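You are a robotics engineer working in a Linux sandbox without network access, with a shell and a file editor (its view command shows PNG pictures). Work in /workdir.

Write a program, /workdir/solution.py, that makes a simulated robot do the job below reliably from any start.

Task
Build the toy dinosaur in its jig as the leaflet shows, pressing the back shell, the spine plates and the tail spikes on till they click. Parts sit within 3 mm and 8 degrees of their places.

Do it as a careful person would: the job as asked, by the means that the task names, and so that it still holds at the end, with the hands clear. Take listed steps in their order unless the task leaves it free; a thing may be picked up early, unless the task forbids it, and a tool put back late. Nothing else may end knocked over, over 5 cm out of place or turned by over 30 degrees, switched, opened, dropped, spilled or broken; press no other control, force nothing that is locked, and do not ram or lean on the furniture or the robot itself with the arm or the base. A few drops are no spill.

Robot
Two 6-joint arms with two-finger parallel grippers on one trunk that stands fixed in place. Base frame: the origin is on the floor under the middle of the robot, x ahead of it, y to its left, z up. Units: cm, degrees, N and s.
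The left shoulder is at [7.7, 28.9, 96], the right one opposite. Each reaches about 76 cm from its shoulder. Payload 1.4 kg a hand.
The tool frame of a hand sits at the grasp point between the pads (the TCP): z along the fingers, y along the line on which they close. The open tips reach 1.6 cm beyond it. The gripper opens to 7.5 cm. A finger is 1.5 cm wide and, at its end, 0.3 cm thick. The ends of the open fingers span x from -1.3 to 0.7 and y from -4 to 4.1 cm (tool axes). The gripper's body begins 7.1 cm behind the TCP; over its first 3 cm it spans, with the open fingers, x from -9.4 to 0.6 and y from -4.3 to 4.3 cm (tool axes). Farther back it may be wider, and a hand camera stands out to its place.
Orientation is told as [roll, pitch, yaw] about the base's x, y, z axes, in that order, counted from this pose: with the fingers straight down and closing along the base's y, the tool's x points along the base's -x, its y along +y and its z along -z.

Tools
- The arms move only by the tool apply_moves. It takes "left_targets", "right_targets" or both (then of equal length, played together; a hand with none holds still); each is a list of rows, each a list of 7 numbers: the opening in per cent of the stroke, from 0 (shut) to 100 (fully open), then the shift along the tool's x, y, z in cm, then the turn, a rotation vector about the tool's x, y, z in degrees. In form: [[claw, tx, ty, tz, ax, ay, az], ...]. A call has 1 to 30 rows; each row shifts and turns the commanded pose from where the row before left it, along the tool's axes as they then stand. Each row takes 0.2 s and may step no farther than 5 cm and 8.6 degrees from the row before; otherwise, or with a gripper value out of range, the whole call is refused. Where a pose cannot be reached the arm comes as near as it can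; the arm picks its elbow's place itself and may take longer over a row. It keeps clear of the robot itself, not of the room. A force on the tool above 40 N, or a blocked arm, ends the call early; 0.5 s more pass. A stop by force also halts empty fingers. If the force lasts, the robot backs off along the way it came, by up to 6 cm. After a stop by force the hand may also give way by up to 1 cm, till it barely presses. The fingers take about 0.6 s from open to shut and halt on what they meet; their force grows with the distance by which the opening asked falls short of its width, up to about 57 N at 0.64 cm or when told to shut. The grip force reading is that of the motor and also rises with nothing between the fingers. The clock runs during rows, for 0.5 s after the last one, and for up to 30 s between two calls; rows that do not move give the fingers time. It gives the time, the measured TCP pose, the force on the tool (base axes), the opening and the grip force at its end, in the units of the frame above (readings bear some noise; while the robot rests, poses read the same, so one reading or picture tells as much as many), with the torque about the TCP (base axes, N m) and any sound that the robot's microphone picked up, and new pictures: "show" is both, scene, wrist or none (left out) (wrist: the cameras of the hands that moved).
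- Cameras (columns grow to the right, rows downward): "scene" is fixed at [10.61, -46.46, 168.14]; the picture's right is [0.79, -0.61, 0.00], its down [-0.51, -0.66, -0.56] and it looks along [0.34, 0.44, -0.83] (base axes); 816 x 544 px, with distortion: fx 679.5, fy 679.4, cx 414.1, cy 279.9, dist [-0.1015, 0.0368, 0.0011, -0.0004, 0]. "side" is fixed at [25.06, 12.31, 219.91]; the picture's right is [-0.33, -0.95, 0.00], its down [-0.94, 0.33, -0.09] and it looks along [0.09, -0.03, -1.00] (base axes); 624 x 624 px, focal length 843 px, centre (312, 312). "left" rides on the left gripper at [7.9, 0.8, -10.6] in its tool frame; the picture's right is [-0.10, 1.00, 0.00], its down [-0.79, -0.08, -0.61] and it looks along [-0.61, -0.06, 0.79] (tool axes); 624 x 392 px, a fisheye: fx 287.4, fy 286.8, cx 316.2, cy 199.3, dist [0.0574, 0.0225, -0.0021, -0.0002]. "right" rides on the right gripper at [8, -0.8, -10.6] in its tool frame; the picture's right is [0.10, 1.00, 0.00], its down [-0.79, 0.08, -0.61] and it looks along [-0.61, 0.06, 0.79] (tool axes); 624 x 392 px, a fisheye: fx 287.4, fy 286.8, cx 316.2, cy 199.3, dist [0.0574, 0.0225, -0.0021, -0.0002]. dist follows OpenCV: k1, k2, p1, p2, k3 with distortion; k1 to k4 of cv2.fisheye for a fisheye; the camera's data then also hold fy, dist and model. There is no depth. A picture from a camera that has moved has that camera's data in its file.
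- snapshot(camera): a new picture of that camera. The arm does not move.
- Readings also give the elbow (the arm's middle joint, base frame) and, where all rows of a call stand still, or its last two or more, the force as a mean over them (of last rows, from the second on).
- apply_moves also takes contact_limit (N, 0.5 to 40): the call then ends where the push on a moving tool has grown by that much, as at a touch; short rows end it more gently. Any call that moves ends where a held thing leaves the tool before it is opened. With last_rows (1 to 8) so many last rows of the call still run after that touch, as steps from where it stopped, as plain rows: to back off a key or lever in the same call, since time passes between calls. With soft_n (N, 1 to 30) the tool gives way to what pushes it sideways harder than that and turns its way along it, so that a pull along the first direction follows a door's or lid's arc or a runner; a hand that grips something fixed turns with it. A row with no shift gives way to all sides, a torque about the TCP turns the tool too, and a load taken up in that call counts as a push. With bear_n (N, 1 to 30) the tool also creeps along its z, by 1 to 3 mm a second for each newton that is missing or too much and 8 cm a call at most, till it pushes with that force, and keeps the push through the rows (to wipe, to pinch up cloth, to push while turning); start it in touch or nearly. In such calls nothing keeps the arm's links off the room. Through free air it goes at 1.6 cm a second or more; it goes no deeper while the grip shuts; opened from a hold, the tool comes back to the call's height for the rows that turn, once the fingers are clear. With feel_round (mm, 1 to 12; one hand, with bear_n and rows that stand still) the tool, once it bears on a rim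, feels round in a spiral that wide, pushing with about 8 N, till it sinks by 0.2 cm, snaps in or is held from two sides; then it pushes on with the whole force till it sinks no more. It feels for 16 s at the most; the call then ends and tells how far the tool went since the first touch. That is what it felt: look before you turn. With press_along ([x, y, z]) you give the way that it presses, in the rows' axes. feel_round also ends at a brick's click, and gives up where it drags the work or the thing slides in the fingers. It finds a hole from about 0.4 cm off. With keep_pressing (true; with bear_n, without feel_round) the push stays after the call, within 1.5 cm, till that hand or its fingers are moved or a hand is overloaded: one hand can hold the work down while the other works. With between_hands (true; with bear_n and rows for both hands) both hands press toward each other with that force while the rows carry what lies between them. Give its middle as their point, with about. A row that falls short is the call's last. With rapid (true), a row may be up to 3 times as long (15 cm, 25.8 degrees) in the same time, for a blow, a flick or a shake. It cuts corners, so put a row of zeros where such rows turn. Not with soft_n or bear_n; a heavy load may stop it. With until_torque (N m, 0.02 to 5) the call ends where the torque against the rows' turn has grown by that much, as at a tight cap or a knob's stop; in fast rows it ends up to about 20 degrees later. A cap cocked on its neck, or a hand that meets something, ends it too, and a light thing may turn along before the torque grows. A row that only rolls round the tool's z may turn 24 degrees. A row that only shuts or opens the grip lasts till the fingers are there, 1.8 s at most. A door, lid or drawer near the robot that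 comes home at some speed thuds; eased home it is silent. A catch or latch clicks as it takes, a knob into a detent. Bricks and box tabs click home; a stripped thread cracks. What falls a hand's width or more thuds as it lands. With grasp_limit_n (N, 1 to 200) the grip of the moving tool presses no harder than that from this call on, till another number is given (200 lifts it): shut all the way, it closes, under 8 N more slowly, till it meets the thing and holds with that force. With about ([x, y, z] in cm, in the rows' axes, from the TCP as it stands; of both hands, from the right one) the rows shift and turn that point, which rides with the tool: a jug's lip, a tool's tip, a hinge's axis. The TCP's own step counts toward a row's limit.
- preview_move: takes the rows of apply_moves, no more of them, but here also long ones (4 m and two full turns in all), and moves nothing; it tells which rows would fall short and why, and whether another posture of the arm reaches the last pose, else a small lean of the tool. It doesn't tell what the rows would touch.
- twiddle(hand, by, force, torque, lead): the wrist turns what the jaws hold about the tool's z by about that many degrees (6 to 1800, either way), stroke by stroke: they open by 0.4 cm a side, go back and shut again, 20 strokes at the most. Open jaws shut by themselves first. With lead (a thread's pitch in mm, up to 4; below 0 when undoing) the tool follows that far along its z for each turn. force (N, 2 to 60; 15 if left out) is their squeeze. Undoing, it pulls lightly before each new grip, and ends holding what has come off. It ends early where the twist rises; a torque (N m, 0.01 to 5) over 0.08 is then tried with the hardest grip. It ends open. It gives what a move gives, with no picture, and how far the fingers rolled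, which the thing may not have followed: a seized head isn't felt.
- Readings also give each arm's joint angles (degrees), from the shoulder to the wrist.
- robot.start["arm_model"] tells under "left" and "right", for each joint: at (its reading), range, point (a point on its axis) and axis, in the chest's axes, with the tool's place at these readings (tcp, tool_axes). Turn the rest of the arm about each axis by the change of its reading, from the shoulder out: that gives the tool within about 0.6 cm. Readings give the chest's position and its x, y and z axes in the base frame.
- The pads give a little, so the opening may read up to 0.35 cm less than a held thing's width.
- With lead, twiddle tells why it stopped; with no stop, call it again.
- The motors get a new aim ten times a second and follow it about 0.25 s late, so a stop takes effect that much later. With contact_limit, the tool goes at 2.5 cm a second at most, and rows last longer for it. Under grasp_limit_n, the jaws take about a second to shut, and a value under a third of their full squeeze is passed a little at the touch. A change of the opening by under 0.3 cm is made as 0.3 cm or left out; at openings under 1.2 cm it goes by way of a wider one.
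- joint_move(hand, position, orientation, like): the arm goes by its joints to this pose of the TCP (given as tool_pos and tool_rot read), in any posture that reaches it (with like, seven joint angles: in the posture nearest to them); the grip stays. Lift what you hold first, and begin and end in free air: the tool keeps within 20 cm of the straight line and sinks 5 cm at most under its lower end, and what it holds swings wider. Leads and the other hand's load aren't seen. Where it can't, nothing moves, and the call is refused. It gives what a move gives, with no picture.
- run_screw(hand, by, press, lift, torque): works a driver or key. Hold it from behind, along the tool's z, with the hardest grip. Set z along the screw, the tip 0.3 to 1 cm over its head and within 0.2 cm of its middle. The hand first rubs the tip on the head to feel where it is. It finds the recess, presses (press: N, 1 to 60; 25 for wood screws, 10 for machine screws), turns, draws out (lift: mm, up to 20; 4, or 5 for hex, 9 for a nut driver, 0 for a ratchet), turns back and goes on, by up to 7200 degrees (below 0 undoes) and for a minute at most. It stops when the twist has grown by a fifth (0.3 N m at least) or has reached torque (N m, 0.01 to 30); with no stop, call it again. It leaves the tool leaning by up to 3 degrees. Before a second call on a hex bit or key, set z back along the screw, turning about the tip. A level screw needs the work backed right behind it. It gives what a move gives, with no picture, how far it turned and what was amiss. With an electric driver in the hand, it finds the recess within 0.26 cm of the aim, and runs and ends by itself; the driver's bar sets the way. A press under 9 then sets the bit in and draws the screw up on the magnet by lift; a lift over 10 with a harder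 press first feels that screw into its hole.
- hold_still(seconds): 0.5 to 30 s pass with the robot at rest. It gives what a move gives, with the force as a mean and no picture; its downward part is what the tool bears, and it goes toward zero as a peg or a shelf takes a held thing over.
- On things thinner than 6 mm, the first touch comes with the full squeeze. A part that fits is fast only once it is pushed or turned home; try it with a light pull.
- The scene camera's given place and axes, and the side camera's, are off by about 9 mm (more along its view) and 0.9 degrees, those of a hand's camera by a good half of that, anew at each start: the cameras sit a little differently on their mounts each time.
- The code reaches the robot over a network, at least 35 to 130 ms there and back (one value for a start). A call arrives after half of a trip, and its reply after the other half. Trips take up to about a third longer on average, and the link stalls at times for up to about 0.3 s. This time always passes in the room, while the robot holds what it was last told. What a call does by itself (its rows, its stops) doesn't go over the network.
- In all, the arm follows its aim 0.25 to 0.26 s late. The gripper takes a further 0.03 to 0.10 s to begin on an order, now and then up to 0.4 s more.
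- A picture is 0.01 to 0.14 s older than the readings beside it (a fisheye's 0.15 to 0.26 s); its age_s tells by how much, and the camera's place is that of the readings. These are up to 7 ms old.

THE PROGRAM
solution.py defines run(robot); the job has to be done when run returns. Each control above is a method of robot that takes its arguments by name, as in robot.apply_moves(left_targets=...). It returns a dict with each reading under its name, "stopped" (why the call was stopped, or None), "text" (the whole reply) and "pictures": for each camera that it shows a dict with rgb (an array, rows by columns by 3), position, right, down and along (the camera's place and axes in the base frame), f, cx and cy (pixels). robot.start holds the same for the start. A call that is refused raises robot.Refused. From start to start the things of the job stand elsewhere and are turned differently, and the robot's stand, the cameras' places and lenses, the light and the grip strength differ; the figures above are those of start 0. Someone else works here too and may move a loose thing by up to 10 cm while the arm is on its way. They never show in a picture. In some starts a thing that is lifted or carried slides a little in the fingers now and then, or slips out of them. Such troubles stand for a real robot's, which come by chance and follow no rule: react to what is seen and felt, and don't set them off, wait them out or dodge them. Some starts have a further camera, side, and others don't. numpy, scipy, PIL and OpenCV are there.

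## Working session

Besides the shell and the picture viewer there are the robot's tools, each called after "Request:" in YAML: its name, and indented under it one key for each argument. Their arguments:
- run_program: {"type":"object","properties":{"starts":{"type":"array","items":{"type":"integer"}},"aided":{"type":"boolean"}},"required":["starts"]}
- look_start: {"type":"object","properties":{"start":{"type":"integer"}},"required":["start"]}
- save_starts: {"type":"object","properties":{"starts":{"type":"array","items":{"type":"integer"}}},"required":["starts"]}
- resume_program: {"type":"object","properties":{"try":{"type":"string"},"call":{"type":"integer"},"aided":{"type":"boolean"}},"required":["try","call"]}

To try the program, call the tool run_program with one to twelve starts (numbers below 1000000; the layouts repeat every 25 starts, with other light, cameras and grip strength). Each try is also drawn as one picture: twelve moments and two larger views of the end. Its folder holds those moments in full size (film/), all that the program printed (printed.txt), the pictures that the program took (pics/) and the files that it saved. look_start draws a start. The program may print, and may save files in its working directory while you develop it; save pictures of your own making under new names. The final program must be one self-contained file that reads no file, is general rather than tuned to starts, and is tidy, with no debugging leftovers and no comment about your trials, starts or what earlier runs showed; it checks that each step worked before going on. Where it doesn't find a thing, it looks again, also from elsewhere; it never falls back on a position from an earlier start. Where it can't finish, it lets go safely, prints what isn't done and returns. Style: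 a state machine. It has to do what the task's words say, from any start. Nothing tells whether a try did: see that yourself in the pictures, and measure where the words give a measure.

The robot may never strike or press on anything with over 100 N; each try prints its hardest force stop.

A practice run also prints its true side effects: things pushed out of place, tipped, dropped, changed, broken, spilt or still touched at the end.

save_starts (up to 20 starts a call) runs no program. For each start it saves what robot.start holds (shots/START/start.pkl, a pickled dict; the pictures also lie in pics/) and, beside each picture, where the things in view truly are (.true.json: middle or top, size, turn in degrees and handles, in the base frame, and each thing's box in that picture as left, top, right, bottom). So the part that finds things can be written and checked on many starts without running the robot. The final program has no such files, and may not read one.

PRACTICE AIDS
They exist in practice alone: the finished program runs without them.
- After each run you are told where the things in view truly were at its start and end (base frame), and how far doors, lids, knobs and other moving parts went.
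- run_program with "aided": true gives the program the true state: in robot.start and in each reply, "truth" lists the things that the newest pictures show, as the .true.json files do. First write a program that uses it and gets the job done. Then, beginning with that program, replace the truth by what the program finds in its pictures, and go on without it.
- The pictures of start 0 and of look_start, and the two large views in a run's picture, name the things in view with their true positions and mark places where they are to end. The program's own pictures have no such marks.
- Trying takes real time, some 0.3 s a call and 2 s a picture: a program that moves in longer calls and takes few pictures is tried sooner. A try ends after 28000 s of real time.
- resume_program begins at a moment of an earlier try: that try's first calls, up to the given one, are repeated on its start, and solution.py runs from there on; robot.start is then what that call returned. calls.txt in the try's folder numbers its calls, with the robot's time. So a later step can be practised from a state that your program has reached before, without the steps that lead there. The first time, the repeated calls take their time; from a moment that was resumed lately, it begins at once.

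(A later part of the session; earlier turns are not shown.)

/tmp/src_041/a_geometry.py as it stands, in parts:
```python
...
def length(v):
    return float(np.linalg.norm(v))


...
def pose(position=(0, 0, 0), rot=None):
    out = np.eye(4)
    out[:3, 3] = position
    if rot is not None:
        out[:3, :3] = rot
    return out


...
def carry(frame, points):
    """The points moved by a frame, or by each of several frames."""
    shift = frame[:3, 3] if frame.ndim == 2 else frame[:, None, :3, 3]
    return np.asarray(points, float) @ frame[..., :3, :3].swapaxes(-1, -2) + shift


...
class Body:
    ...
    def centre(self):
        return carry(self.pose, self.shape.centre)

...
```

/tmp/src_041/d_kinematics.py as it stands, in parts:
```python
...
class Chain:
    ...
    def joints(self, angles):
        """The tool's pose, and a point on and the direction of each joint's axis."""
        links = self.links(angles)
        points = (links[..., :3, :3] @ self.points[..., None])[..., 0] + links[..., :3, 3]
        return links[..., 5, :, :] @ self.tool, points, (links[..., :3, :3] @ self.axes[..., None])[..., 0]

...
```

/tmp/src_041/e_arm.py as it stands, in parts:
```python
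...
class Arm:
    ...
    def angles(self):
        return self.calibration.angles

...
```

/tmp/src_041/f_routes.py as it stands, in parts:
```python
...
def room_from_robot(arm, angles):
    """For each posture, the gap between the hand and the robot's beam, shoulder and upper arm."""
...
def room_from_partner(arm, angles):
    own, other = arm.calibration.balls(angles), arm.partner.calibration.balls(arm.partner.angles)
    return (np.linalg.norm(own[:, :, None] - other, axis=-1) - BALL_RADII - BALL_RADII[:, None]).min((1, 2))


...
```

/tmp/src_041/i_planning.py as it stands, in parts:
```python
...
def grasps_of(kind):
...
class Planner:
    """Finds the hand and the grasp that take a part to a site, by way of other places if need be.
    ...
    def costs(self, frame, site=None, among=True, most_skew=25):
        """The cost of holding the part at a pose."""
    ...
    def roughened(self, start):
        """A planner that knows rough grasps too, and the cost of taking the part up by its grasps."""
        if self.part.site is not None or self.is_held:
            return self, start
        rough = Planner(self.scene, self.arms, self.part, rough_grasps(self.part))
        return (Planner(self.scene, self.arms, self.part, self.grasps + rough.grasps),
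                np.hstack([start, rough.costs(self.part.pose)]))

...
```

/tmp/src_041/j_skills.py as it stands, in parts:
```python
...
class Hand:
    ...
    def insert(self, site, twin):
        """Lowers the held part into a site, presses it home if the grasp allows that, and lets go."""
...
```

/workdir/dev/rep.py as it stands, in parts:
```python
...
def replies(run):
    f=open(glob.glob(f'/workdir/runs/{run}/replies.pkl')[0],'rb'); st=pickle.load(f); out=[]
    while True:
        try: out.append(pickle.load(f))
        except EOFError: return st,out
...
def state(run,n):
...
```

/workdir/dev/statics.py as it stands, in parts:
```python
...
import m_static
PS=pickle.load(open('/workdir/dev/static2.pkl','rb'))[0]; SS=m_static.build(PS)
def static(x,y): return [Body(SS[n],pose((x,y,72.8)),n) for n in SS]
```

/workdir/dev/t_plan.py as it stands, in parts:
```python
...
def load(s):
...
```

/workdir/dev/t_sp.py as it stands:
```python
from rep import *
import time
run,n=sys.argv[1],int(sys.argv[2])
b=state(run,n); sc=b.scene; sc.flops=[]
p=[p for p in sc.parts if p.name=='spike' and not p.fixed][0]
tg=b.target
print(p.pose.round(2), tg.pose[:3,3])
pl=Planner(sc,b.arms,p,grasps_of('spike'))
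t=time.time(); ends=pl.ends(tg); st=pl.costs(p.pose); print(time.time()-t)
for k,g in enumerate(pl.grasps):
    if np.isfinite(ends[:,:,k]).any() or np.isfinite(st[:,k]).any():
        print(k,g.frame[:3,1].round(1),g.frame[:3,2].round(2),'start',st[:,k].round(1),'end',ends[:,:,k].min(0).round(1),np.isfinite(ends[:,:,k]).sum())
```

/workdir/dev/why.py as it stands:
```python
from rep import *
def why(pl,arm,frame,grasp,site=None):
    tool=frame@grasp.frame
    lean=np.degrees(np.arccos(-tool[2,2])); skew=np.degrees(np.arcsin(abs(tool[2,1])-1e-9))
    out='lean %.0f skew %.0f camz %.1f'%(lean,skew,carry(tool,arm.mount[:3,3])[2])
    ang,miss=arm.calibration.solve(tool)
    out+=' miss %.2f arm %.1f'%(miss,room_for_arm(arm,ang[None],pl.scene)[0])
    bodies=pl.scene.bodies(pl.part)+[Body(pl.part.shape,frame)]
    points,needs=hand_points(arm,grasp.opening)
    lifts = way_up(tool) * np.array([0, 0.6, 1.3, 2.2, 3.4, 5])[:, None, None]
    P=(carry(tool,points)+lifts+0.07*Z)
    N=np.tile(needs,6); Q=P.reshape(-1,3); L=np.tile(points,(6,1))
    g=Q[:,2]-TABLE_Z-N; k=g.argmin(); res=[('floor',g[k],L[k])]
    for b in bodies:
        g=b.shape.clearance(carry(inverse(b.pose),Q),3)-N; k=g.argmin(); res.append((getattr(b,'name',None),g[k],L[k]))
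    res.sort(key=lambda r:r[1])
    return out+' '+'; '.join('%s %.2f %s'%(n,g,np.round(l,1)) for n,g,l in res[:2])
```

Request:
run_program:
  starts: [60,61,62,63,64,65,66,67,68,69,70,71]
  aided: true

```text
start 60: the program ran to its end; ended at 2239 s after 1840 calls; force stops 0; side effects: none; picture: runs/041_start60/film.png
truly, at the start (base frame, cm): belly shell middle [37.0, 35.0, 74.1], turned -91.0 degrees; dinosaur leg middle [24.0, 18.8, 75.6], turned -63.0 degrees; dinosaur leg middle [45.2, 1.0, 75.6], turned -18.0 degrees; dinosaur leg middle [46.1, 16.0, 75.6], turned 79.0 degrees; dinosaur leg middle [23.5, 28.7, 75.6], turned -9.0 degrees; dinosaur head middle [20.8, -22.9, 74.1], turned 123.0 degrees; dinosaur tail middle [21.9, -8.5, 74.1], turned -126.0 degrees; back shell middle [48.0, 28.5, 74.9], turned -73.0 degrees; small spine plate middle [41.0, -31.0, 74.6], turned -90.0 degrees; medium spine plate middle [41.0, -41.0, 74.9], turned -90.0 degrees; large spine plate middle [46.5, -31.0, 75.2], turned -90.0 degrees; medium spine plate middle [41.0, -26.0, 74.9], turned -90.0 degrees; small spine plate middle [46.5, -26.0, 74.6], turned -90.0 degrees; medium spine plate middle [46.5, -36.0, 74.9], turned -90.0 degrees; small spine plate middle [41.0, -36.0, 74.6], turned -90.0 degrees; small spine plate middle [46.5, -41.0, 74.6], turned -90.0 degrees
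truly, at the end (base frame, cm): belly shell middle [36.0, -0.1, 77.3], turned -90.0 degrees; dinosaur leg middle [39.3, 3.0, 76.6], turned -93.0 degrees; dinosaur leg middle [32.7, 3.0, 76.7], turned 93.0 degrees; dinosaur leg middle [32.7, -3.4, 76.6], turned 95.0 degrees; dinosaur leg middle [39.3, -3.4, 76.7], turned -92.0 degrees; dinosaur head middle [36.0, 10.3, 78.4], turned -91.0 degrees; dinosaur tail middle [36.1, -12.8, 78.3], turned -89.0 degrees; back shell middle [36.0, -0.1, 80.2], turned -90.0 degrees; small spine plate middle [36.0, 4.7, 82.5], turned -89.0 degrees; medium spine plate middle [36.0, -2.5, 83.2], turned 91.0 degrees; large spine plate middle [36.0, -0.1, 83.5], turned -90.0 degrees; medium spine plate middle [36.0, 2.3, 83.2], turned -88.0 degrees; small spine plate middle [36.0, 8.5, 80.3], turned -90.0 degrees; medium spine plate middle [36.0, -8.6, 80.5], turned 91.0 degrees; small spine plate middle [36.0, -4.9, 82.5], turned -87.0 degrees; small spine plate middle [36.1, -11.3, 79.8], turned 93.0 degrees
Not done: tail spike
calls 1839 pics 241 sim 2238 cpu 334 wall 2998

start 61: the program ran to its end; ended at 2028 s after 1721 calls; force stops 0; side effects: none; picture: runs/041_start61/film.png
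truly, at the start (base frame, cm): belly shell middle [24.8, 22.1, 74.1], turned -78.0 degrees; dinosaur leg middle [36.2, 39.7, 75.6], turned -87.0 degrees; dinosaur leg middle [19.0, 37.9, 75.6], turned 31.0 degrees; dinosaur leg middle [49.1, 13.4, 75.6], turned 125.0 degrees; dinosaur leg middle [46.3, 24.0, 75.6], turned -111.0 degrees; dinosaur head middle [28.3, -21.8, 74.1], turned -104.0 degrees; dinosaur tail middle [25.2, -1.1, 74.1], turned -111.0 degrees; back shell middle [47.9, 36.4, 74.9], turned -103.0 degrees; small spine plate middle [41.0, -21.0, 74.6], turned -90.0 degrees; medium spine plate middle [41.0, -31.0, 74.9], turned -90.0 degrees; large spine plate middle [46.5, -21.0, 75.2], turned -90.0 degrees; medium spine plate middle [41.0, -16.0, 74.9], turned -90.0 degrees; small spine plate middle [46.5, -16.0, 74.6], turned -90.0 degrees; medium spine plate middle [46.5, -26.0, 74.9], turned -90.0 degrees; small spine plate middle [41.0, -26.0, 74.6], turned -90.0 degrees; small spine plate middle [46.5, -31.0, 74.6], turned -90.0 degrees
truly, at the end (base frame, cm): belly shell middle [36.0, 9.9, 77.3], turned -90.0 degrees; dinosaur leg middle [39.3, 13.0, 76.6], turned -93.0 degrees; dinosaur leg middle [39.3, 6.6, 76.6], turned -92.0 degrees; dinosaur leg middle [32.7, 13.0, 76.7], turned 92.0 degrees; dinosaur leg middle [32.7, 6.6, 76.7], turned 93.0 degrees; dinosaur head middle [35.9, 20.4, 78.4], turned -89.0 degrees; dinosaur tail middle [35.9, -2.6, 78.3], turned -91.0 degrees; back shell middle [36.0, 9.9, 80.2], turned 90.0 degrees; small spine plate middle [36.0, 14.7, 82.5], turned -90.0 degrees; medium spine plate middle [36.0, 12.3, 83.2], turned 90.0 degrees; large spine plate middle [36.0, 9.9, 83.5], turned 89.0 degrees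; medium spine plate middle [36.0, 7.5, 83.2], turned -89.0 degrees; small spine plate middle [36.0, 18.5, 80.3], turned -91.0 degrees; medium spine plate middle [36.0, 1.5, 80.5], turned 90.0 degrees; small spine plate middle [36.0, 5.1, 82.5], turned -89.0 degrees; small spine plate middle [35.9, -1.2, 79.8], turned 89.0 degrees
The dinosaur is built.
calls 1721 pics 220 sim 2028 cpu 280 wall 2699

start 62: the program ran to its end; ended at 3002 s after 2219 calls; force stops 1, the hardest at 40 N; side effects: none; picture: runs/041_start62/film.png
truly, at the start (base frame, cm): belly shell middle [46.5, 34.5, 74.1], turned -86.0 degrees; dinosaur leg middle [33.6, 32.4, 75.6], turned 5.0 degrees; dinosaur leg middle [38.5, 41.4, 75.6], turned -104.0 degrees; dinosaur leg middle [37.9, 51.3, 73.1], turned -179.0 degrees; dinosaur leg middle [33.8, 18.7, 75.6], turned -141.0 degrees; dinosaur head middle [65.9, -24.3, 73.3], turned -16.0 degrees; dinosaur tail middle [34.8, -3.2, 74.1], turned -87.0 degrees; back shell middle [65.1, 35.4, 74.2], turned 162.0 degrees; small spine plate middle [51.0, -21.0, 74.6], turned -90.0 degrees; medium spine plate middle [51.0, -31.0, 74.9], turned -90.0 degrees; large spine plate middle [56.5, -21.0, 75.2], turned -90.0 degrees; medium spine plate middle [51.0, -16.0, 74.9], turned -90.0 degrees; small spine plate middle [56.5, -16.0, 74.6], turned -90.0 degrees; medium spine plate middle [56.5, -26.0, 74.9], turned -90.0 degrees; small spine plate middle [51.0, -26.0, 74.6], turned -90.0 degrees; small spine plate middle [56.5, -31.0, 74.6], turned -90.0 degrees
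truly, at the end (base frame, cm): belly shell middle [46.1, 9.9, 77.3], turned -89.0 degrees; dinosaur leg middle [42.6, 12.9, 76.7], turned 91.0 degrees; dinosaur leg middle [49.4, 6.6, 76.7], turned -89.0 degrees; dinosaur leg middle [42.8, 6.6, 76.7], turned 90.0 degrees; dinosaur leg middle [49.3, 13.0, 76.7], turned -91.0 degrees; dinosaur head middle [45.7, 20.3, 77.9], turned -88.0 degrees; dinosaur tail middle [46.2, -2.8, 78.3], turned -90.0 degrees; back shell middle [46.1, 9.9, 80.2], turned 90.0 degrees; small spine plate middle [46.0, 14.7, 82.5], turned -91.0 degrees; medium spine plate middle [46.1, 7.5, 83.2], turned 88.0 degrees; large spine plate middle [46.1, 9.9, 83.5], turned -89.0 degrees; medium spine plate middle [46.0, 12.3, 83.2], turned -90.0 degrees; small spine plate middle [46.5, 18.4, 74.0], turned 72.0 degrees; medium spine plate middle [56.5, -26.0, 74.9], turned -90.0 degrees; small spine plate middle [46.1, 5.1, 82.5], turned 93.0 degrees; small spine plate middle [53.5, 16.0, 73.0], turned -46.0 degrees
Not done: small plate on the head, medium plate on the tail, small plate on the tail, tail spike, tail spike, tail spike, tail spike
calls 2219 pics 386 sim 3002 cpu 243 wall 3400

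start 63: the program ran to its end; ended at 3104 s after 2486 calls; force stops 0; side effects: none; picture: runs/041_start63/film.png
truly, at the start (base frame, cm): belly shell middle [25.0, -0.3, 74.1], turned 86.0 degrees; dinosaur leg middle [26.5, -12.9, 75.6], turned -86.0 degrees; dinosaur leg middle [45.1, 14.2, 75.6], turned -85.0 degrees; dinosaur leg middle [29.0, 26.9, 73.1], turned 157.0 degrees; dinosaur leg middle [66.1, 7.2, 74.8], turned 56.0 degrees; dinosaur head middle [27.0, -44.2, 74.1], turned 54.0 degrees; dinosaur tail middle [31.7, -31.0, 74.1], turned 82.0 degrees; back shell middle [51.0, 10.5, 74.9], turned -93.0 degrees; small spine plate middle [46.0, -46.0, 74.6], turned -90.0 degrees; medium spine plate middle [46.0, -56.0, 74.9], turned -90.0 degrees; large spine plate middle [51.5, -46.0, 75.2], turned -90.0 degrees; medium spine plate middle [46.0, -41.0, 74.9], turned -90.0 degrees; small spine plate middle [51.5, -41.0, 74.6], turned -90.0 degrees; medium spine plate middle [51.5, -51.0, 74.9], turned -90.0 degrees; small spine plate middle [46.0, -51.0, 74.6], turned -90.0 degrees; small spine plate middle [51.5, -56.0, 74.6], turned -90.0 degrees
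truly, at the end (base frame, cm): belly shell middle [41.0, -15.1, 77.3], turned 89.0 degrees; dinosaur leg middle [44.3, -12.0, 76.6], turned -90.0 degrees; dinosaur leg middle [37.6, -18.3, 76.7], turned 90.0 degrees; dinosaur leg middle [44.3, -18.4, 76.6], turned -91.0 degrees; dinosaur leg middle [37.7, -12.0, 76.7], turned 94.0 degrees; dinosaur head middle [41.1, -4.7, 78.4], turned -91.0 degrees; dinosaur tail middle [40.9, -27.6, 78.3], turned -91.0 degrees; back shell middle [41.0, -15.1, 80.2], turned -91.0 degrees; small spine plate middle [41.0, -10.3, 82.5], turned 92.0 degrees; medium spine plate middle [40.9, -17.5, 83.2], turned -91.0 degrees; large spine plate middle [41.0, -15.1, 83.5], turned 91.0 degrees; medium spine plate middle [41.0, -12.7, 83.2], turned -90.0 degrees; small spine plate middle [40.9, -26.2, 79.8], turned -89.0 degrees; medium spine plate middle [40.9, -23.5, 80.5], turned 90.0 degrees; small spine plate middle [40.9, -19.9, 82.5], turned -90.0 degrees; small spine plate middle [41.1, -6.5, 80.3], turned 89.0 degrees
The dinosaur is built.
calls 2486 pics 303 sim 3104 cpu 347 wall 3833

start 64: the program ran to its end; ended at 1797 s after 1552 calls; force stops 0; side effects: none; picture: runs/041_start64/film.png
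truly, at the start (base frame, cm): belly shell middle [39.6, 44.6, 74.1], turned -78.0 degrees; dinosaur leg middle [26.5, 44.9, 75.6], turned 2.0 degrees; dinosaur leg middle [41.8, 60.1, 74.8], turned -132.0 degrees; dinosaur leg middle [64.3, 36.4, 74.8], turned -94.0 degrees; dinosaur leg middle [27.4, 28.4, 75.6], turned -148.0 degrees; dinosaur head middle [30.6, -23.1, 74.1], turned -103.0 degrees; dinosaur tail middle [24.7, 5.0, 74.1], turned 94.0 degrees; back shell middle [52.2, 43.7, 74.9], turned 80.0 degrees; small spine plate middle [46.0, -16.0, 74.6], turned -90.0 degrees; medium spine plate middle [46.0, -26.0, 74.9], turned -90.0 degrees; large spine plate middle [51.5, -16.0, 75.2], turned -90.0 degrees; medium spine plate middle [46.0, -11.0, 74.9], turned -90.0 degrees; small spine plate middle [51.5, -11.0, 74.6], turned -90.0 degrees; medium spine plate middle [51.5, -21.0, 74.9], turned -90.0 degrees; small spine plate middle [46.0, -21.0, 74.6], turned -90.0 degrees; small spine plate middle [51.5, -26.0, 74.6], turned -90.0 degrees
truly, at the end (base frame, cm): belly shell middle [41.0, 14.9, 77.3], turned -89.0 degrees; dinosaur leg middle [44.3, 18.0, 76.6], turned -91.0 degrees; dinosaur leg middle [37.8, 11.5, 76.7], turned 93.0 degrees; dinosaur leg middle [44.4, 11.6, 76.7], turned -92.0 degrees; dinosaur leg middle [37.7, 18.0, 76.7], turned 92.0 degrees; dinosaur head middle [40.9, 25.2, 78.4], turned -89.0 degrees; dinosaur tail middle [41.2, 2.3, 78.3], turned -89.0 degrees; back shell middle [41.0, 14.9, 80.2], turned -89.0 degrees; small spine plate middle [41.0, 19.7, 82.5], turned -89.0 degrees; medium spine plate middle [41.1, 12.5, 83.2], turned -89.0 degrees; large spine plate middle [41.0, 14.9, 83.5], turned -87.0 degrees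; medium spine plate middle [41.0, 17.3, 83.2], turned -89.0 degrees; small spine plate middle [40.9, 23.4, 80.3], turned -90.0 degrees; medium spine plate middle [41.1, 6.5, 80.5], turned 91.0 degrees; small spine plate middle [41.1, 10.1, 82.5], turned -88.0 degrees; small spine plate middle [41.2, 3.8, 79.8], turned 91.0 degrees
The dinosaur is built.
calls 1552 pics 210 sim 1797 cpu 216 wall 2408

start 65: the program ran to its end; ended at 1862 s after 1600 calls; force stops 0; side effects: none; picture: runs/041_start65/film.png
truly, at the start (base frame, cm): belly shell middle [47.2, 39.6, 74.1], turned -98.0 degrees; dinosaur leg middle [44.6, 51.6, 74.8], turned 67.0 degrees; dinosaur leg middle [27.8, 45.0, 74.8], turned 90.0 degrees; dinosaur leg middle [29.9, 31.0, 75.6], turned 35.0 degrees; dinosaur leg middle [36.3, 22.8, 75.6], turned -126.0 degrees; dinosaur head middle [30.3, -26.0, 74.1], turned -92.0 degrees; dinosaur tail middle [29.8, -2.1, 74.1], turned 75.0 degrees; back shell middle [64.4, 34.2, 74.2], turned 139.0 degrees; small spine plate middle [51.0, -21.0, 74.6], turned -90.0 degrees; medium spine plate middle [51.0, -31.0, 74.9], turned -90.0 degrees; large spine plate middle [56.5, -21.0, 75.2], turned -90.0 degrees; medium spine plate middle [51.0, -16.0, 74.9], turned -90.0 degrees; small spine plate middle [56.5, -16.0, 74.6], turned -90.0 degrees; medium spine plate middle [56.5, -26.0, 74.9], turned -90.0 degrees; small spine plate middle [51.0, -26.0, 74.6], turned -90.0 degrees; small spine plate middle [56.5, -31.0, 74.6], turned -90.0 degrees
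truly, at the end (base frame, cm): belly shell middle [46.2, 11.9, 77.6], turned -90.0 degrees; dinosaur leg middle [42.8, 8.5, 76.7], turned 90.0 degrees; dinosaur leg middle [49.4, 8.5, 76.7], turned -91.0 degrees; dinosaur leg middle [42.8, 14.9, 77.1], turned 90.0 degrees; dinosaur leg middle [49.4, 14.9, 77.1], turned -90.0 degrees; dinosaur head middle [46.1, 22.2, 79.0], turned -90.0 degrees; dinosaur tail middle [46.2, -0.8, 78.3], turned -90.0 degrees; back shell middle [46.2, 11.7, 80.6], turned 90.0 degrees; small spine plate middle [46.1, 16.3, 83.1], turned -89.0 degrees; medium spine plate middle [46.1, 13.9, 83.6], turned -89.0 degrees; large spine plate middle [45.2, -1.2, 74.0], turned -43.0 degrees; medium spine plate middle [51.0, -16.0, 74.9], turned -90.0 degrees; small spine plate middle [56.5, -16.0, 74.6], turned -90.0 degrees; medium spine plate middle [56.5, -26.0, 74.9], turned -90.0 degrees; small spine plate middle [51.0, -26.0, 74.6], turned -90.0 degrees; small spine plate middle [56.5, -31.0, 74.6], turned -90.0 degrees
Not done: large plate on the back, medium plate on the back, small plate on the back, small plate on the head, medium plate on the tail, small plate on the tail, tail spike, tail spike, tail spike, tail spike
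calls 1600 pics 222 sim 1862 cpu 197 wall 2302

start 66: the program ran to its end; ended at 2623 s after 2121 calls; force stops 0; side effects: none; picture: runs/041_start66/film.png
truly, at the start (base frame, cm): belly shell middle [43.9, 49.7, 74.1], turned 90.0 degrees; dinosaur leg middle [29.6, 53.2, 75.6], turned 74.0 degrees; dinosaur leg middle [32.6, 28.6, 75.6], turned -106.0 degrees; dinosaur leg middle [69.0, 40.6, 74.8], turned -73.0 degrees; dinosaur leg middle [33.1, 20.7, 75.6], turned 98.0 degrees; dinosaur head middle [30.5, -5.9, 74.1], turned 106.0 degrees; dinosaur tail middle [31.7, 6.2, 74.1], turned 45.0 degrees; back shell middle [60.8, 51.7, 74.9], turned 159.0 degrees; small spine plate middle [51.0, -11.0, 74.6], turned -90.0 degrees; medium spine plate middle [51.0, -21.0, 74.9], turned -90.0 degrees; large spine plate middle [56.5, -11.0, 75.2], turned -90.0 degrees; medium spine plate middle [51.0, -6.0, 74.9], turned -90.0 degrees; small spine plate middle [56.5, -6.0, 74.6], turned -90.0 degrees; medium spine plate middle [56.5, -16.0, 74.9], turned -90.0 degrees; small spine plate middle [51.0, -16.0, 74.6], turned -90.0 degrees; small spine plate middle [56.5, -21.0, 74.6], turned -90.0 degrees
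truly, at the end (base frame, cm): belly shell middle [46.1, 19.9, 77.3], turned 90.0 degrees; dinosaur leg middle [42.7, 23.1, 76.6], turned 91.0 degrees; dinosaur leg middle [49.4, 23.1, 76.7], turned -90.0 degrees; dinosaur leg middle [49.4, 16.7, 76.6], turned -90.0 degrees; dinosaur leg middle [42.7, 16.7, 76.6], turned 93.0 degrees; dinosaur head middle [45.9, 30.4, 78.4], turned -89.0 degrees; dinosaur tail middle [46.1, 7.4, 78.3], turned -91.0 degrees; back shell middle [46.1, 19.9, 80.2], turned 90.0 degrees; small spine plate middle [46.0, 24.7, 82.5], turned -90.0 degrees; medium spine plate middle [46.1, 11.5, 80.5], turned -91.0 degrees; large spine plate middle [46.1, 19.9, 83.5], turned 90.0 degrees; medium spine plate middle [46.1, 22.3, 83.2], turned -90.0 degrees; small spine plate middle [46.1, 8.8, 79.8], turned -90.0 degrees; medium spine plate middle [46.1, 17.5, 83.2], turned -91.0 degrees; small spine plate middle [46.1, 15.1, 82.5], turned -90.0 degrees; small spine plate middle [45.9, 28.6, 80.4], turned -88.0 degrees
The dinosaur is built.
calls 2121 pics 271 sim 2623 cpu 414 wall 3390

start 67: the program ran to its end; ended at 3084 s after 2463 calls; force stops 0; side effects: none; picture: runs/041_start67/film.png
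truly, at the start (base frame, cm): belly shell middle [51.5, 34.5, 74.1], turned -86.0 degrees; dinosaur leg middle [37.9, 18.5, 75.6], turned -113.0 degrees; dinosaur leg middle [48.7, 53.8, 74.8], turned -27.0 degrees; dinosaur leg middle [40.2, 27.6, 75.6], turned 169.0 degrees; dinosaur leg middle [69.6, 32.5, 74.8], turned -46.0 degrees; dinosaur head middle [42.4, -34.5, 74.1], turned -57.0 degrees; dinosaur tail middle [36.3, 1.6, 74.1], turned -107.0 degrees; back shell middle [68.9, 41.8, 74.3], turned -35.0 degrees; small spine plate middle [56.0, -21.0, 74.6], turned -90.0 degrees; medium spine plate middle [56.0, -31.0, 74.9], turned -90.0 degrees; large spine plate middle [61.5, -21.0, 75.2], turned -90.0 degrees; medium spine plate middle [56.0, -16.0, 74.9], turned -90.0 degrees; small spine plate middle [61.5, -16.0, 74.6], turned -90.0 degrees; medium spine plate middle [61.5, -26.0, 74.9], turned -90.0 degrees; small spine plate middle [56.0, -26.0, 74.6], turned -90.0 degrees; small spine plate middle [61.5, -31.0, 74.6], turned -90.0 degrees
truly, at the end (base frame, cm): belly shell middle [51.1, 9.9, 77.3], turned 90.0 degrees; dinosaur leg middle [54.4, 13.0, 76.6], turned -91.0 degrees; dinosaur leg middle [47.8, 6.6, 76.7], turned 90.0 degrees; dinosaur leg middle [47.8, 13.0, 76.7], turned 90.0 degrees; dinosaur leg middle [54.4, 6.7, 76.7], turned -88.0 degrees; dinosaur head middle [51.0, 20.3, 78.4], turned -90.0 degrees; dinosaur tail middle [51.1, -2.7, 78.8], turned -91.0 degrees; back shell middle [51.1, 9.9, 80.3], turned 89.0 degrees; small spine plate middle [51.0, 5.1, 82.5], turned -91.0 degrees; medium spine plate middle [51.0, 7.5, 83.2], turned 90.0 degrees; large spine plate middle [51.1, 9.9, 83.6], turned -95.0 degrees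; medium spine plate middle [51.1, 12.3, 83.2], turned -91.0 degrees; small spine plate middle [40.6, 5.7, 73.0], turned -150.0 degrees; medium spine plate middle [61.5, -26.0, 74.9], turned -90.0 degrees; small spine plate middle [51.1, 14.7, 82.5], turned -91.0 degrees; small spine plate middle [53.0, 1.5, 79.6], turned -91.0 degrees
Not done: small plate on the head, medium plate on the tail, small plate on the tail, tail spike, tail spike, tail spike, tail spike
calls 2463 pics 381 sim 3084 cpu 348 wall 3701

start 68: the program ran to its end; ended at 2045 s after 1772 calls; force stops 0; side effects: none; picture: runs/041_start68/film.png
truly, at the start (base frame, cm): belly shell middle [48.4, 9.7, 74.1], turned 86.0 degrees; dinosaur leg middle [38.1, 34.0, 75.6], turned 9.0 degrees; dinosaur leg middle [17.3, 46.0, 74.8], turned 1.0 degrees; dinosaur leg middle [23.8, 19.4, 75.6], turned 31.0 degrees; dinosaur leg middle [30.7, 31.1, 75.6], turned -114.0 degrees; dinosaur head middle [34.8, -37.9, 73.9], turned -130.0 degrees; dinosaur tail middle [24.8, -3.2, 74.1], turned -87.0 degrees; back shell middle [50.7, 35.9, 74.9], turned -30.0 degrees; small spine plate middle [41.0, -21.0, 74.6], turned -90.0 degrees; medium spine plate middle [41.0, -31.0, 74.9], turned -90.0 degrees; large spine plate middle [46.5, -21.0, 75.2], turned -90.0 degrees; medium spine plate middle [41.0, -16.0, 74.9], turned -90.0 degrees; small spine plate middle [46.5, -16.0, 74.6], turned -90.0 degrees; medium spine plate middle [46.5, -26.0, 74.9], turned -90.0 degrees; small spine plate middle [41.0, -26.0, 74.6], turned -90.0 degrees; small spine plate middle [46.5, -31.0, 74.6], turned -90.0 degrees
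truly, at the end (base frame, cm): belly shell middle [36.1, 9.9, 77.3], turned 90.0 degrees; dinosaur leg middle [32.8, 13.1, 76.6], turned 87.0 degrees; dinosaur leg middle [39.4, 6.7, 76.6], turned -90.0 degrees; dinosaur leg middle [32.8, 6.6, 76.6], turned 90.0 degrees; dinosaur leg middle [39.4, 13.0, 76.7], turned -91.0 degrees; dinosaur head middle [36.2, 20.3, 78.4], turned -90.0 degrees; dinosaur tail middle [36.2, -2.6, 78.3], turned -90.0 degrees; back shell middle [36.1, 9.9, 80.2], turned -90.0 degrees; small spine plate middle [36.1, 5.1, 82.5], turned -90.0 degrees; medium spine plate middle [36.1, 12.3, 83.2], turned 92.0 degrees; large spine plate middle [36.1, 9.9, 83.5], turned -90.0 degrees; medium spine plate middle [36.1, 7.5, 83.2], turned -89.0 degrees; small spine plate middle [36.1, 18.5, 80.3], turned -91.0 degrees; medium spine plate middle [36.2, 1.5, 80.5], turned 91.0 degrees; small spine plate middle [36.1, 14.7, 82.5], turned 91.0 degrees; small spine plate middle [36.2, -1.2, 79.8], turned 91.0 degrees
The dinosaur is built.
calls 1772 pics 227 sim 2045 cpu 302 wall 2647

start 69: the program ran to its end; ended at 2232 s after 1812 calls; force stops 0; side effects: none; picture: runs/041_start69/film.png
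truly, at the start (base frame, cm): belly shell middle [35.7, 58.8, 74.1], turned -107.0 degrees; dinosaur leg middle [27.0, 30.7, 75.6], turned 137.0 degrees; dinosaur leg middle [21.4, 22.6, 75.6], turned -125.0 degrees; dinosaur leg middle [36.9, 43.4, 75.6], turned -123.0 degrees; dinosaur leg middle [49.4, 21.0, 75.6], turned 23.0 degrees; dinosaur head middle [65.5, -17.2, 73.3], turned 121.0 degrees; dinosaur tail middle [21.6, 4.5, 74.1], turned -113.0 degrees; back shell middle [56.3, 50.5, 74.1], turned -111.0 degrees; small spine plate middle [41.0, -11.0, 74.6], turned -90.0 degrees; medium spine plate middle [41.0, -21.0, 74.9], turned -90.0 degrees; large spine plate middle [46.5, -11.0, 75.2], turned -90.0 degrees; medium spine plate middle [41.0, -6.0, 74.9], turned -90.0 degrees; small spine plate middle [46.5, -6.0, 74.6], turned -90.0 degrees; medium spine plate middle [46.5, -16.0, 74.9], turned -90.0 degrees; small spine plate middle [41.0, -16.0, 74.6], turned -90.0 degrees; small spine plate middle [46.5, -21.0, 74.6], turned -90.0 degrees
truly, at the end (base frame, cm): belly shell middle [36.1, 19.6, 77.3], turned 90.0 degrees; dinosaur leg middle [39.5, 16.4, 76.6], turned -89.0 degrees; dinosaur leg middle [32.8, 16.4, 76.6], turned 89.0 degrees; dinosaur leg middle [39.4, 22.8, 76.6], turned -90.0 degrees; dinosaur leg middle [32.8, 22.8, 76.6], turned 89.0 degrees; dinosaur head middle [36.1, 30.0, 78.4], turned -90.0 degrees; dinosaur tail middle [36.2, 7.1, 78.3], turned -90.0 degrees; back shell middle [36.1, 19.6, 80.2], turned -89.0 degrees; small spine plate middle [36.1, 24.4, 82.5], turned 90.0 degrees; medium spine plate middle [36.1, 17.2, 83.2], turned -89.0 degrees; large spine plate middle [36.1, 19.6, 83.5], turned -89.0 degrees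; medium spine plate middle [36.1, 22.0, 83.2], turned 90.0 degrees; small spine plate middle [36.1, 28.1, 80.3], turned -89.0 degrees; medium spine plate middle [36.2, 11.2, 80.5], turned -89.0 degrees; small spine plate middle [36.2, 14.8, 82.5], turned -89.0 degrees; small spine plate middle [36.2, 8.5, 79.8], turned 92.0 degrees
The dinosaur is built.
calls 1812 pics 235 sim 2232 cpu 331 wall 2949

start 70: the program ran to its end; ended at 2150 s after 1773 calls; force stops 0; side effects: none; picture: runs/041_start70/film.png
truly, at the start (base frame, cm): belly shell middle [23.8, 49.2, 74.1], turned -146.0 degrees; dinosaur leg middle [19.6, 22.6, 75.6], turned 66.0 degrees; dinosaur leg middle [33.6, 55.3, 75.6], turned 180.0 degrees; dinosaur leg middle [27.6, 37.9, 75.6], turned -175.0 degrees; dinosaur leg middle [57.4, 43.9, 74.8], turned -174.0 degrees; dinosaur head middle [26.5, -24.0, 74.1], turned 153.0 degrees; dinosaur tail middle [24.8, 6.8, 74.1], turned -87.0 degrees; back shell middle [40.2, 44.4, 74.9], turned 41.0 degrees; small spine plate middle [41.0, -11.0, 74.6], turned -90.0 degrees; medium spine plate middle [41.0, -21.0, 74.9], turned -90.0 degrees; large spine plate middle [46.5, -11.0, 75.2], turned -90.0 degrees; medium spine plate middle [41.0, -6.0, 74.9], turned -90.0 degrees; small spine plate middle [46.5, -6.0, 74.6], turned -90.0 degrees; medium spine plate middle [46.5, -16.0, 74.9], turned -90.0 degrees; small spine plate middle [41.0, -16.0, 74.6], turned -90.0 degrees; small spine plate middle [46.5, -21.0, 74.6], turned -90.0 degrees
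truly, at the end (base frame, cm): belly shell middle [36.1, 19.7, 77.3], turned -92.0 degrees; dinosaur leg middle [39.3, 16.6, 76.7], turned -87.0 degrees; dinosaur leg middle [32.8, 23.1, 76.7], turned 88.0 degrees; dinosaur leg middle [39.4, 22.9, 76.7], turned -91.0 degrees; dinosaur leg middle [32.7, 16.9, 76.8], turned 88.0 degrees; dinosaur head middle [36.3, 30.0, 78.4], turned -90.0 degrees; dinosaur tail middle [35.9, 7.0, 78.3], turned -89.0 degrees; back shell middle [36.1, 19.7, 80.2], turned 89.0 degrees; small spine plate middle [36.1, 24.5, 82.5], turned -90.0 degrees; medium spine plate middle [36.0, 17.3, 83.2], turned -89.0 degrees; large spine plate middle [36.1, 19.7, 83.5], turned -92.0 degrees; medium spine plate middle [36.1, 22.1, 83.2], turned -91.0 degrees; small spine plate middle [36.0, 14.9, 82.5], turned -91.0 degrees; medium spine plate middle [35.9, 11.2, 80.5], turned -89.0 degrees; small spine plate middle [36.3, 28.2, 80.3], turned 89.0 degrees; small spine plate middle [35.9, 8.5, 79.8], turned 91.0 degrees
Not done: tail spike
calls 1773 pics 231 sim 2150 cpu 332 wall 2846

start 71: the program ran to its end; ended at 2934 s after 2346 calls; force stops 1, the hardest at 40 N; side effects: none; picture: runs/041_start71/film.png
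truly, at the start (base frame, cm): belly shell middle [51.5, 34.5, 74.1], turned -86.0 degrees; dinosaur leg middle [44.9, 28.9, 75.6], turned 43.0 degrees; dinosaur leg middle [45.0, 51.4, 73.1], turned -179.0 degrees; dinosaur leg middle [58.0, 46.2, 75.6], turned -166.0 degrees; dinosaur leg middle [34.5, 24.9, 75.6], turned -161.0 degrees; dinosaur head middle [52.6, -39.6, 73.8], turned -89.0 degrees; dinosaur tail middle [62.2, -6.2, 74.1], turned -98.0 degrees; back shell middle [64.7, 35.1, 74.9], turned 73.0 degrees; small spine plate middle [56.0, -21.0, 74.6], turned -90.0 degrees; medium spine plate middle [56.0, -31.0, 74.9], turned -90.0 degrees; large spine plate middle [61.5, -21.0, 75.2], turned -90.0 degrees; medium spine plate middle [56.0, -16.0, 74.9], turned -90.0 degrees; small spine plate middle [61.5, -16.0, 74.6], turned -90.0 degrees; medium spine plate middle [61.5, -26.0, 74.9], turned -90.0 degrees; small spine plate middle [56.0, -26.0, 74.6], turned -90.0 degrees; small spine plate middle [61.5, -31.0, 74.6], turned -90.0 degrees
truly, at the end (base frame, cm): belly shell middle [51.0, 9.7, 77.3], turned 90.0 degrees; dinosaur leg middle [47.7, 12.9, 76.6], turned 90.0 degrees; dinosaur leg middle [54.4, 6.6, 76.7], turned -91.0 degrees; dinosaur leg middle [47.8, 6.5, 76.6], turned 90.0 degrees; dinosaur leg middle [54.3, 13.0, 76.6], turned -91.0 degrees; dinosaur head middle [51.0, 20.2, 78.4], turned -90.0 degrees; dinosaur tail middle [51.2, -2.8, 78.3], turned -89.0 degrees; back shell middle [51.0, 9.7, 80.2], turned -90.0 degrees; small spine plate middle [51.0, 14.5, 82.5], turned -91.0 degrees; medium spine plate middle [51.1, 7.3, 83.2], turned -90.0 degrees; large spine plate middle [51.0, 9.7, 83.5], turned -89.0 degrees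; medium spine plate middle [51.0, 12.1, 83.2], turned -90.0 degrees; small spine plate middle [51.2, -1.4, 79.8], turned -89.0 degrees; medium spine plate middle [51.1, 1.3, 80.5], turned -89.0 degrees; small spine plate middle [51.1, 4.9, 82.5], turned -89.0 degrees; small spine plate middle [51.0, 18.3, 80.3], turned -90.0 degrees
The dinosaur is built.
calls 2346 pics 329 sim 2934 cpu 491 wall 3687
```

```bash
cd /workdir; for s in 60 70; do echo == $s; tail -n 400 runs/041_start$s/log.txt | grep -v "STATE\|lower\|at grasp" | tail -n 12 | cut -c1-230; done
```

```text
== 60
1805 2191s REPLAN cost 203.0 to tail spike [ 0.  0. -0.]
1806 2196s   ! apply_moves None None 
1806 2196s MISHAP the arm found no way
1807 2197s   ! apply_moves None None 
1809 2198s REPLAN cost 254.2 to tail spike [ 0.  0. -0.]
1810 2203s   ! apply_moves None None 
1810 2203s MISHAP the arm found no way
1815 2207s REPLAN cost 317.9 to None [10.   7.   0.6]
1817 2217s  look#1817 0.60 [-0.0 -0.1 0.6|-0.0 0.1 -0.1]
1817 2217s   held 0.53 [0.3 0.2 -0.7|0.2 0.5 -0.7] w 1.06
1831 2228s   down [0.3 -0.4 -1.4|-0.4 0.1 0.1]
1838 2234s  look#1838 0.61 [-0.6 0.4 -1.3|0.1 0.2 0.0] | spike 0.76 [0.1 -0.3 0.0|2.1 0.0 -0.2]
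== 70
1753 2106s  look#1753 0.78 [-0.1 0.2 0.0|-0.1 -0.0 -0.1]
1753 2106s found [] missing ['spike']
1756 2114s  look#1756 0.76 [0.6 -0.4 0.4|-0.0 -0.1 -0.0]
1756 2114s found [('spike', array([-16. , -15. ,   0.6]), np.float64(0.8))] missing []
1756 2114s PLAN tail spike left cost inf from [-16.  -15.    0.6] to None [-16.6 -15.7   0.8]  [[0.0, 1.0, 0.0], [0.0, 0.0, -1.0], [0.0, 0.0, 2.1]]
1756 2114s MISHAP no spike is within reach
1764 2129s  look#1764 0.78 [0.2 -0.1 -0.2|-0.2 -0.1 -0.1]
1764 2129s found [] missing ['spike']
1767 2137s  look#1767 0.76 [0.5 -0.3 0.4|-0.0 -0.2 -0.0]
1767 2137s found [('spike', array([-16. , -14.9,   0.6]), np.float64(0.83))] missing []
1767 2137s PLAN tail spike left cost inf from [-16.  -14.9   0.6] to None [-16.6 -15.6   0.8]  [[0.0, 1.0, 0.0], [0.0, 0.0, -1.0], [0.0, 0.0, 2.1]]
1767 2137s MISHAP no spike is within reach
```

```bash
cd /workdir; grep -n "PLAN tail spike" runs/041_start60/log.txt | tail -2 | cut -c1-200; grep -A14 "PLAN tail spike" runs/041_start60/log.txt | grep -v "STATE\|lower\|at grasp" | tail -n 9 | cut -c1-200;  cd dev; cat > /tmp/t.py <<'E'
import sys; sys.path.insert(0,'/workdir/dev')
from why import *
st,out=replies('041_start60'); out=[o for o in out if not isinstance(o[2],str)]
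for n in (1806,1810): print(n,out[n-1][2]['text'][:700].replace('\n',' '), len([v for k,v in out[n-1][1].items() if 'targets' in k][0]))
b=state('041_start70',1767)
E
python3 /tmp/t.py; grep "STATE choose" ../runs/041_start70/log.txt | tail -2
```

```text
547:1625 1901s PLAN tail spike left cost 14.4 from [-1.9 28.   0.6] to tail spike [0. 0. 0.]  [[0.0, 1.0, 0.0], [0.87, 0.0, -0.5], [-1.11, 0.0, 1.56]]
608:1729 2067s PLAN tail spike left cost 40.7 from [-13.   24.    0.6] to tail spike [-0. -0.  0.]  [[0.0, 1.0, 0.0], [0.87, 0.0, -0.5], [-1.11, 0.0, 1.56]]
1741 2082s  look#1741 0.72 [0.7 0.0 0.8|0.1 -0.1 0.0] | spike 0.65 [-0.2 -0.4 0.0|0.0 0.0 -0.6]
1754 2093s   width 1.06 of 1.2 force 49.3
1755 2094s  look#1755 0.72 [0.1 0.1 0.5|0.0 0.0 -0.0] | spike 0.61 [-0.5 0.3 0.0|0.0 -0.1 0.0]
1755 2094s   grasp [-0.7 -0.1 1.3|-0.2 -0.6 -0.4] glimpse [-0.1 0.0 -0.1|-0.0 -2.6 -0.2]
1760 2103s  look#1760 0.70 [-0.0 -0.6 -0.2|-0.2 -0.1 -0.0] | belly 0.68 [-0.2 0.1 -0.0|-0.2 0.1 -0.1] | tail 0.66 [-0.0 0.2 -0.0|-0.0 -0.3 -0.2]
1762 2109s  look#1762 0.78 [0.6 -0.5 -0.5|0.0 -0.0 -0.1]
1763 2110s  look#1763 0.75 [-0.1 -0.1 0.0|0.0 -0.0 -0.0]
1764 2114s   EXAMINE 2 0.62 [-0.2 -0.0 -0.1|0.2 0.9 -0.5] [0.63 0.63 0.6  0.61 0.64 0.5  0.4  0.34 0.43]
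1767 2117s   ! apply_moves None None 
1806 time: 2196.2 left_tool_pos: [32.49, -19.62, 86.37] left_tool_rot: [-12.2, -59.5, 10.9] left_wrist_force: [-0.5, 5.9, 0.1] left_ft_torque: [-0.03, -0.02, 0.0] left_width: 1.06 left_grasp_force: 49.9 left_joint angles: [73.6, 51.4, 0.0, 70.0, 28.1, 144.8, 61.3] left_elbow: [12.39, 8.29, 112.49] left hand out of reach, approached as far as the arm can: row 1 (row 1: the arm would meet the robot's body; short by 0.7 cm and 1.0 degrees) right_tool_pos: [29.09, -43.28, 101.99] right_tool_rot: [-0.3, -23.0, -30.1] right_wrist_force: [2.7, -0.4, 2.0] right_ft_torque: [0.03, 0.01, 0.03] right_width: 2.02 right_grasp_force: 0.0 right_joint angles: [-29.7, -12.3, 0.0, 106.8, 62.4, 90.4, 0.3] right_elbo 5
1810 time: 2203.2 left_tool_pos: [32.46, -19.62, 86.41] left_tool_rot: [-12.1, -59.5, 10.8] left_wrist_force: [0.8, 0.3, 0.1] left_ft_torque: [0.02, 0.01, 0.0] left_width: 1.06 left_grasp_force: 50.0 left_joint angles: [73.6, 51.4, 0.0, 70.0, 28.1, 144.8, 61.3] left_elbow: [12.39, 8.29, 112.49] left hand out of reach, approached as far as the arm can: row 1 (row 1: the arm would meet the robot's body; short by 0.5 cm and 0.0 degrees) right_tool_pos: [29.06, -43.29, 101.96] right_tool_rot: [-0.3, -22.9, -30.1] right_wrist_force: [2.5, 0.0, 1.5] right_ft_torque: [-0.04, -0.04, 0.03] right_width: 2.02 right_grasp_force: 0.0 right_joint angles: [-29.8, -12.3, 0.0, 106.9, 62.4, 90.4, 0.3] right_elbow: 5
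1767 2137s STATE choose cpu 328
1772 2144s STATE choose cpu 332
```

```bash
cd /workdir; python3 dev/ev.py 041_start60 1400 1790 | cut -c1-170 | head -40; cd dev; python3 t_sp.py 041_start70 1767 | tail -12; python3 ev.py 041_start70 1380 1680 | cut -c1-170 | head
```

```text
== 041_start60 p13S | 1414 tail spike r14->[9.8 1. 0.6] | 1450 tail spike r10 X(0.56 1.4mm 3d) e1 p17S | 1530 tail spike r40->[11. 20. 0.6]rough | 1585 tail spike l18->[-
== 041_start70 | 1387 tail spike l10 X(0.63 1.2mm 2d) e1 p7 p13S | 1490 tail spike r16->[-11. -43.2 0.6] <1504 fingers missed spike> | 1517 tail spike r19->[ -2.7 -43.3 0Traceback (most recent call last):
  File "/workdir/dev/t_sp.py", line 5, in <module>
    p=[p for p in sc.parts if p.name=='spike' and not p.fixed][0]
      ~~~~~~~~~~~~~~~~~~~~~~~~~~~~~~~~~~~~~~~~~~~~~~~~~~~~~~~~^^^
IndexError: list index out of range
```

```bash
cd /workdir; python3 dev/ev.py 041_start60 1520 1800 | fold -w 220 | head -8; python3 dev/ev.py 041_start70 1380 1700 | fold -w 220 | head -6; cd dev; cat > /tmp/t.py <<'E'
import sys; sys.path.insert(0,'/workdir/dev')
from why import *
b=state('041_start70',1490); sc=b.scene
print([(p.centre.round(1).tolist(),p.pose[:3,2].round(2).tolist()) for p in sc.parts if p.name=='spike' and not p.fixed], b.arms[0].calibration.base[:3,3])
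p=min([p for p in sc.parts if p.name=='spike' and not p.fixed],key=lambda p:length(p.centre-[-16,-15,0]))
pl=Planner(sc,b.arms,p,grasps_of('spike')); print(np.isfinite(pl.costs(p.pose)).sum())
r,s=pl.roughened(pl.costs(p.pose)); print(np.isfinite(s).sum(), s.min())
import collections
for g in r.grasps[::7]:
    t=p.pose@g.frame
    if t[2,2]<-0.6:
        w=why(r,b.arms[1],p.pose,g)
        if 'miss 0.0' in w and np.random.rand()<.06: print(t[:3,2].round(1),w[:130])
E
python3 /tmp/t.py | head -24
```

```text
== 041_start60 | 1530 tail spike r40->[11. 20. 0.6]rough | 1585 tail spike l18->[-1.5 28.8 0.6] | 1625 tail spike l14 X(0.66 0.5mm 0d) e1 p0 <1682 arm found no way> <1685 REPLAN cost 14.8 to tail spike [-0. 0.> <1686 arm
 found no way> <1689 REPLAN cost 23.7 to tail spike [-0. 0.> X(0.67 0.1mm 0d) <1697 arm found no way> <1700 REPLAN cost 46.3 to None [-11.3 15.5 0> <1701 arm found no way> <1702 REFUSED joint_move it found no way the> <1
703 REPLAN cost 46.3 to None [-14. 24. 0.6> X(0.45 1.2mm 1d) | 1729 tail spike l41 X(0.62 0.2mm 1d) <1767 arm found no way> <1770 REPLAN cost 58.6 to tail spike [0. 0. > X(0.64 0.2mm 0d) <1777 arm found no way> <1780 REP
LAN cost 86.1 to tail spike [-0. 0.> X(0.67 0.1mm 0d) <1787 arm found no way> <1790 REPLAN cost 119.1 to tail spike [ 0. -> <1792 arm found no way> <1795 REPLAN cost 157.9 to tail spike [ 0. ->
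== 041_start70 | 1387 tail spike l10 X(0.63 1.2mm 2d) e1 p7 p13S | 1490 tail spike r16->[-11. -43.2 0.6] <1504 fingers missed spike> | 1517 tail spike r19->[ -2.7 -43.3 0.6]rough | 1561 tail spike r10 X(0.54 0.7mm 1d) e1
 p20S | 1632 tail spike linf->[-16.6 -15.7 0.8] <1632 no spike is within reach> | 1645 tail spike linf->[-16.5 -15.6 0.8] <1645 no spike is within reach> | 1656 tail spike r27->[ -2.8 -43.4 0.6]rough <1671 fingers don't 
get round spike> | 1676 tail spike linf->[-16.6 -15.7 0.8] <1676 no spike is within reach> | 1688 tail spike linf->[-16.6 -15.7 0.8] <1688 no spike is within reach> | 1699 tail spike linf->[-16.6 -15.7 0.8] <1699 no spik
e is within reach>
[([-16.0, -14.9, 0.6], [0.59, 0.77, -0.26]), ([11.1, -48.9, -0.2], [0.76, -0.6, -0.26])] [-32.931 -19.969 -73.257]
0
0 inf
[-0.1 -0.2 -1. ] lean 10 skew -0 camz 14.0 miss 0.00 arm -3.3 mat 0.36 [-0.8  1.2  1.6];  0.40 [-0.8 -1.2  1.3]
```

```bash
cd /workdir/dev; cat > /tmp/t.py <<'E'
import sys; sys.path.insert(0,'/workdir/dev')
from why import *
import glob,os
seen={}
for r in sorted(glob.glob('/workdir/runs/0[34][1248]_start*')):
    run=os.path.basename(r); s=int(run.split('start')[1])
    try:
        f=open(r+'/states.pkl','rb'); n=pickle.load(f)[0]
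        b=state(run,n)
    except Exception as e: continue
    base=[a.calibration.base[:3,3] for a in b.arms]
    seen.setdefault(s%25,[]).append((s,np.round(-np.mean(base,0)[:2]).tolist(),[np.round(p.centre[:2]).astype(int).tolist() for p in b.scene.parts if p.name=='spike']))
for k in sorted(seen): print(k, *seen[k][-1], '|', *[x[1] for x in seen[k][:-1]], *([x[2] for x in seen[k][:-1]] if k==20 else []))
b=state('041_start60',1805); a=b.arms[0]
print(room_from_robot(a,a.angles[None]), room_from_partner(a,a.angles[None]))
tool,j,_=a.chain.joints(a.angles); print(tool[:3,3], j.round(1).tolist(), carry(tool,a.mount[:3,3]))
E
python3 /tmp/t.py
```

```text
0 50 [44.0, 5.0] [[-5, -43], [-16, -35], [16, -38], [11, -17]] | [44.0, 5.0]
1 51 [40.0, 10.0] [[-17, -35], [14, -19], [15, -38], [15, -29]] | [40.0, 10.0] [40.0, 10.0]
2 52 [51.0, 4.0] [[-14, -37], [-13, -22], [18, -46], [13, -12]] | [51.0, 4.0]
3 53 [34.0, 15.0] [[-6, -38], [2, -24], [9, -22], [-15, -39]] | [34.0, 15.0]
4 54 [39.0, 15.0] [[-14, -41], [-12, -36], [3, -28]] | [39.0, 14.0]
5 55 [45.0, 10.0] [[5, -45], [11, -50], [-12, -37], [6, -22]] | [45.0, 10.0]
6 56 [43.0, 5.0] [[-6, -39], [13, -51], [-14, -28], [13, -36]] | [44.0, 5.0]
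7 57 [49.0, 15.0] [[-17, -35], [13, -14], [-12, -39], [-4, -36]] | [49.0, 15.0]
8 58 [49.0, 15.0] [[4, -49], [-11, -43], [8, -8]] | [49.0, 15.0]
9 59 [36.0, -0.0] [[-12, -40], [-3, -45], [9, -18], [-16, -9]] |
10 60 [32.0, 0.0] [[14, -42], [2, -34], [-7, -46], [8, -16]] | [32.0, -0.0]
11 61 [34.0, 10.0] [[9, -16], [1, -43], [-11, -23], [9, -46]] | [33.0, 10.0]
12 62 [45.0, 10.0] [[0, -43], [-14, -27], [-8, -26], [15, -28]] | [45.0, 10.0]
13 63 [39.0, -16.0] [[-16, -18], [0, -44], [13, -17], [13, -37]] | [40.0, -15.0]
14 64 [39.0, 15.0] [[-9, -45], [-17, -25], [17, -31], [8, -49]] | [39.0, 15.0]
15 65 [45.0, 10.0] [[-11, -40], [-6, -26], [8, -45], [14, -17]] | [48.0, 8.0]
16 66 [44.0, 20.0] [[11, -44], [-14, -32], [6, -50], [13, -14]] | [44.0, 20.0]
17 67 [50.0, 9.0] [[-12, -25], [7, -51], [-9, -36], [20, -35]] | [50.0, 10.0]
18 68 [35.0, 10.0] [[14, -51], [18, -43], [14, -34], [15, -18]] | [35.0, 10.0]
19 69 [34.0, 20.0] [[-11, -39], [-6, -32], [-4, -42], [20, -30]] | [35.0, 19.0]
20 70 [34.0, 20.0] [[3, -45], [-16, -15], [11, -49], [4, -22]] | [34.0, 20.0] [[11, -49], [3, -45], [-16, -15], [4, -22]]
21 71 [49.0, 10.0] [[-16, -15], [-7, -40], [-6, -33], [-17, -26]] | [49.0, 10.0]
22 47 [45.0, 20.0] [[13, -50], [12, -11], [-1, -22]] |
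23 48 [40.0, 5.0] [[0, -42], [-10, -8], [1, -25], [14, -15]] |
24 49 [35.0, 10.0] [[-13, -18], [11, -23], [2, -35], [-5, -24]] |
[1.68] [10.117]
[ 32.56 -19.62  86.52] [[6.0, 30.0, 91.9], [6.6, 28.1, 96.0], [12.4, 8.3, 112.5], [19.3, -14.7, 104.9], [21.3, -21.6, 100.6], [23.4, -18.5, 96.8]] [ 20.18  -19.068  84.798]
```

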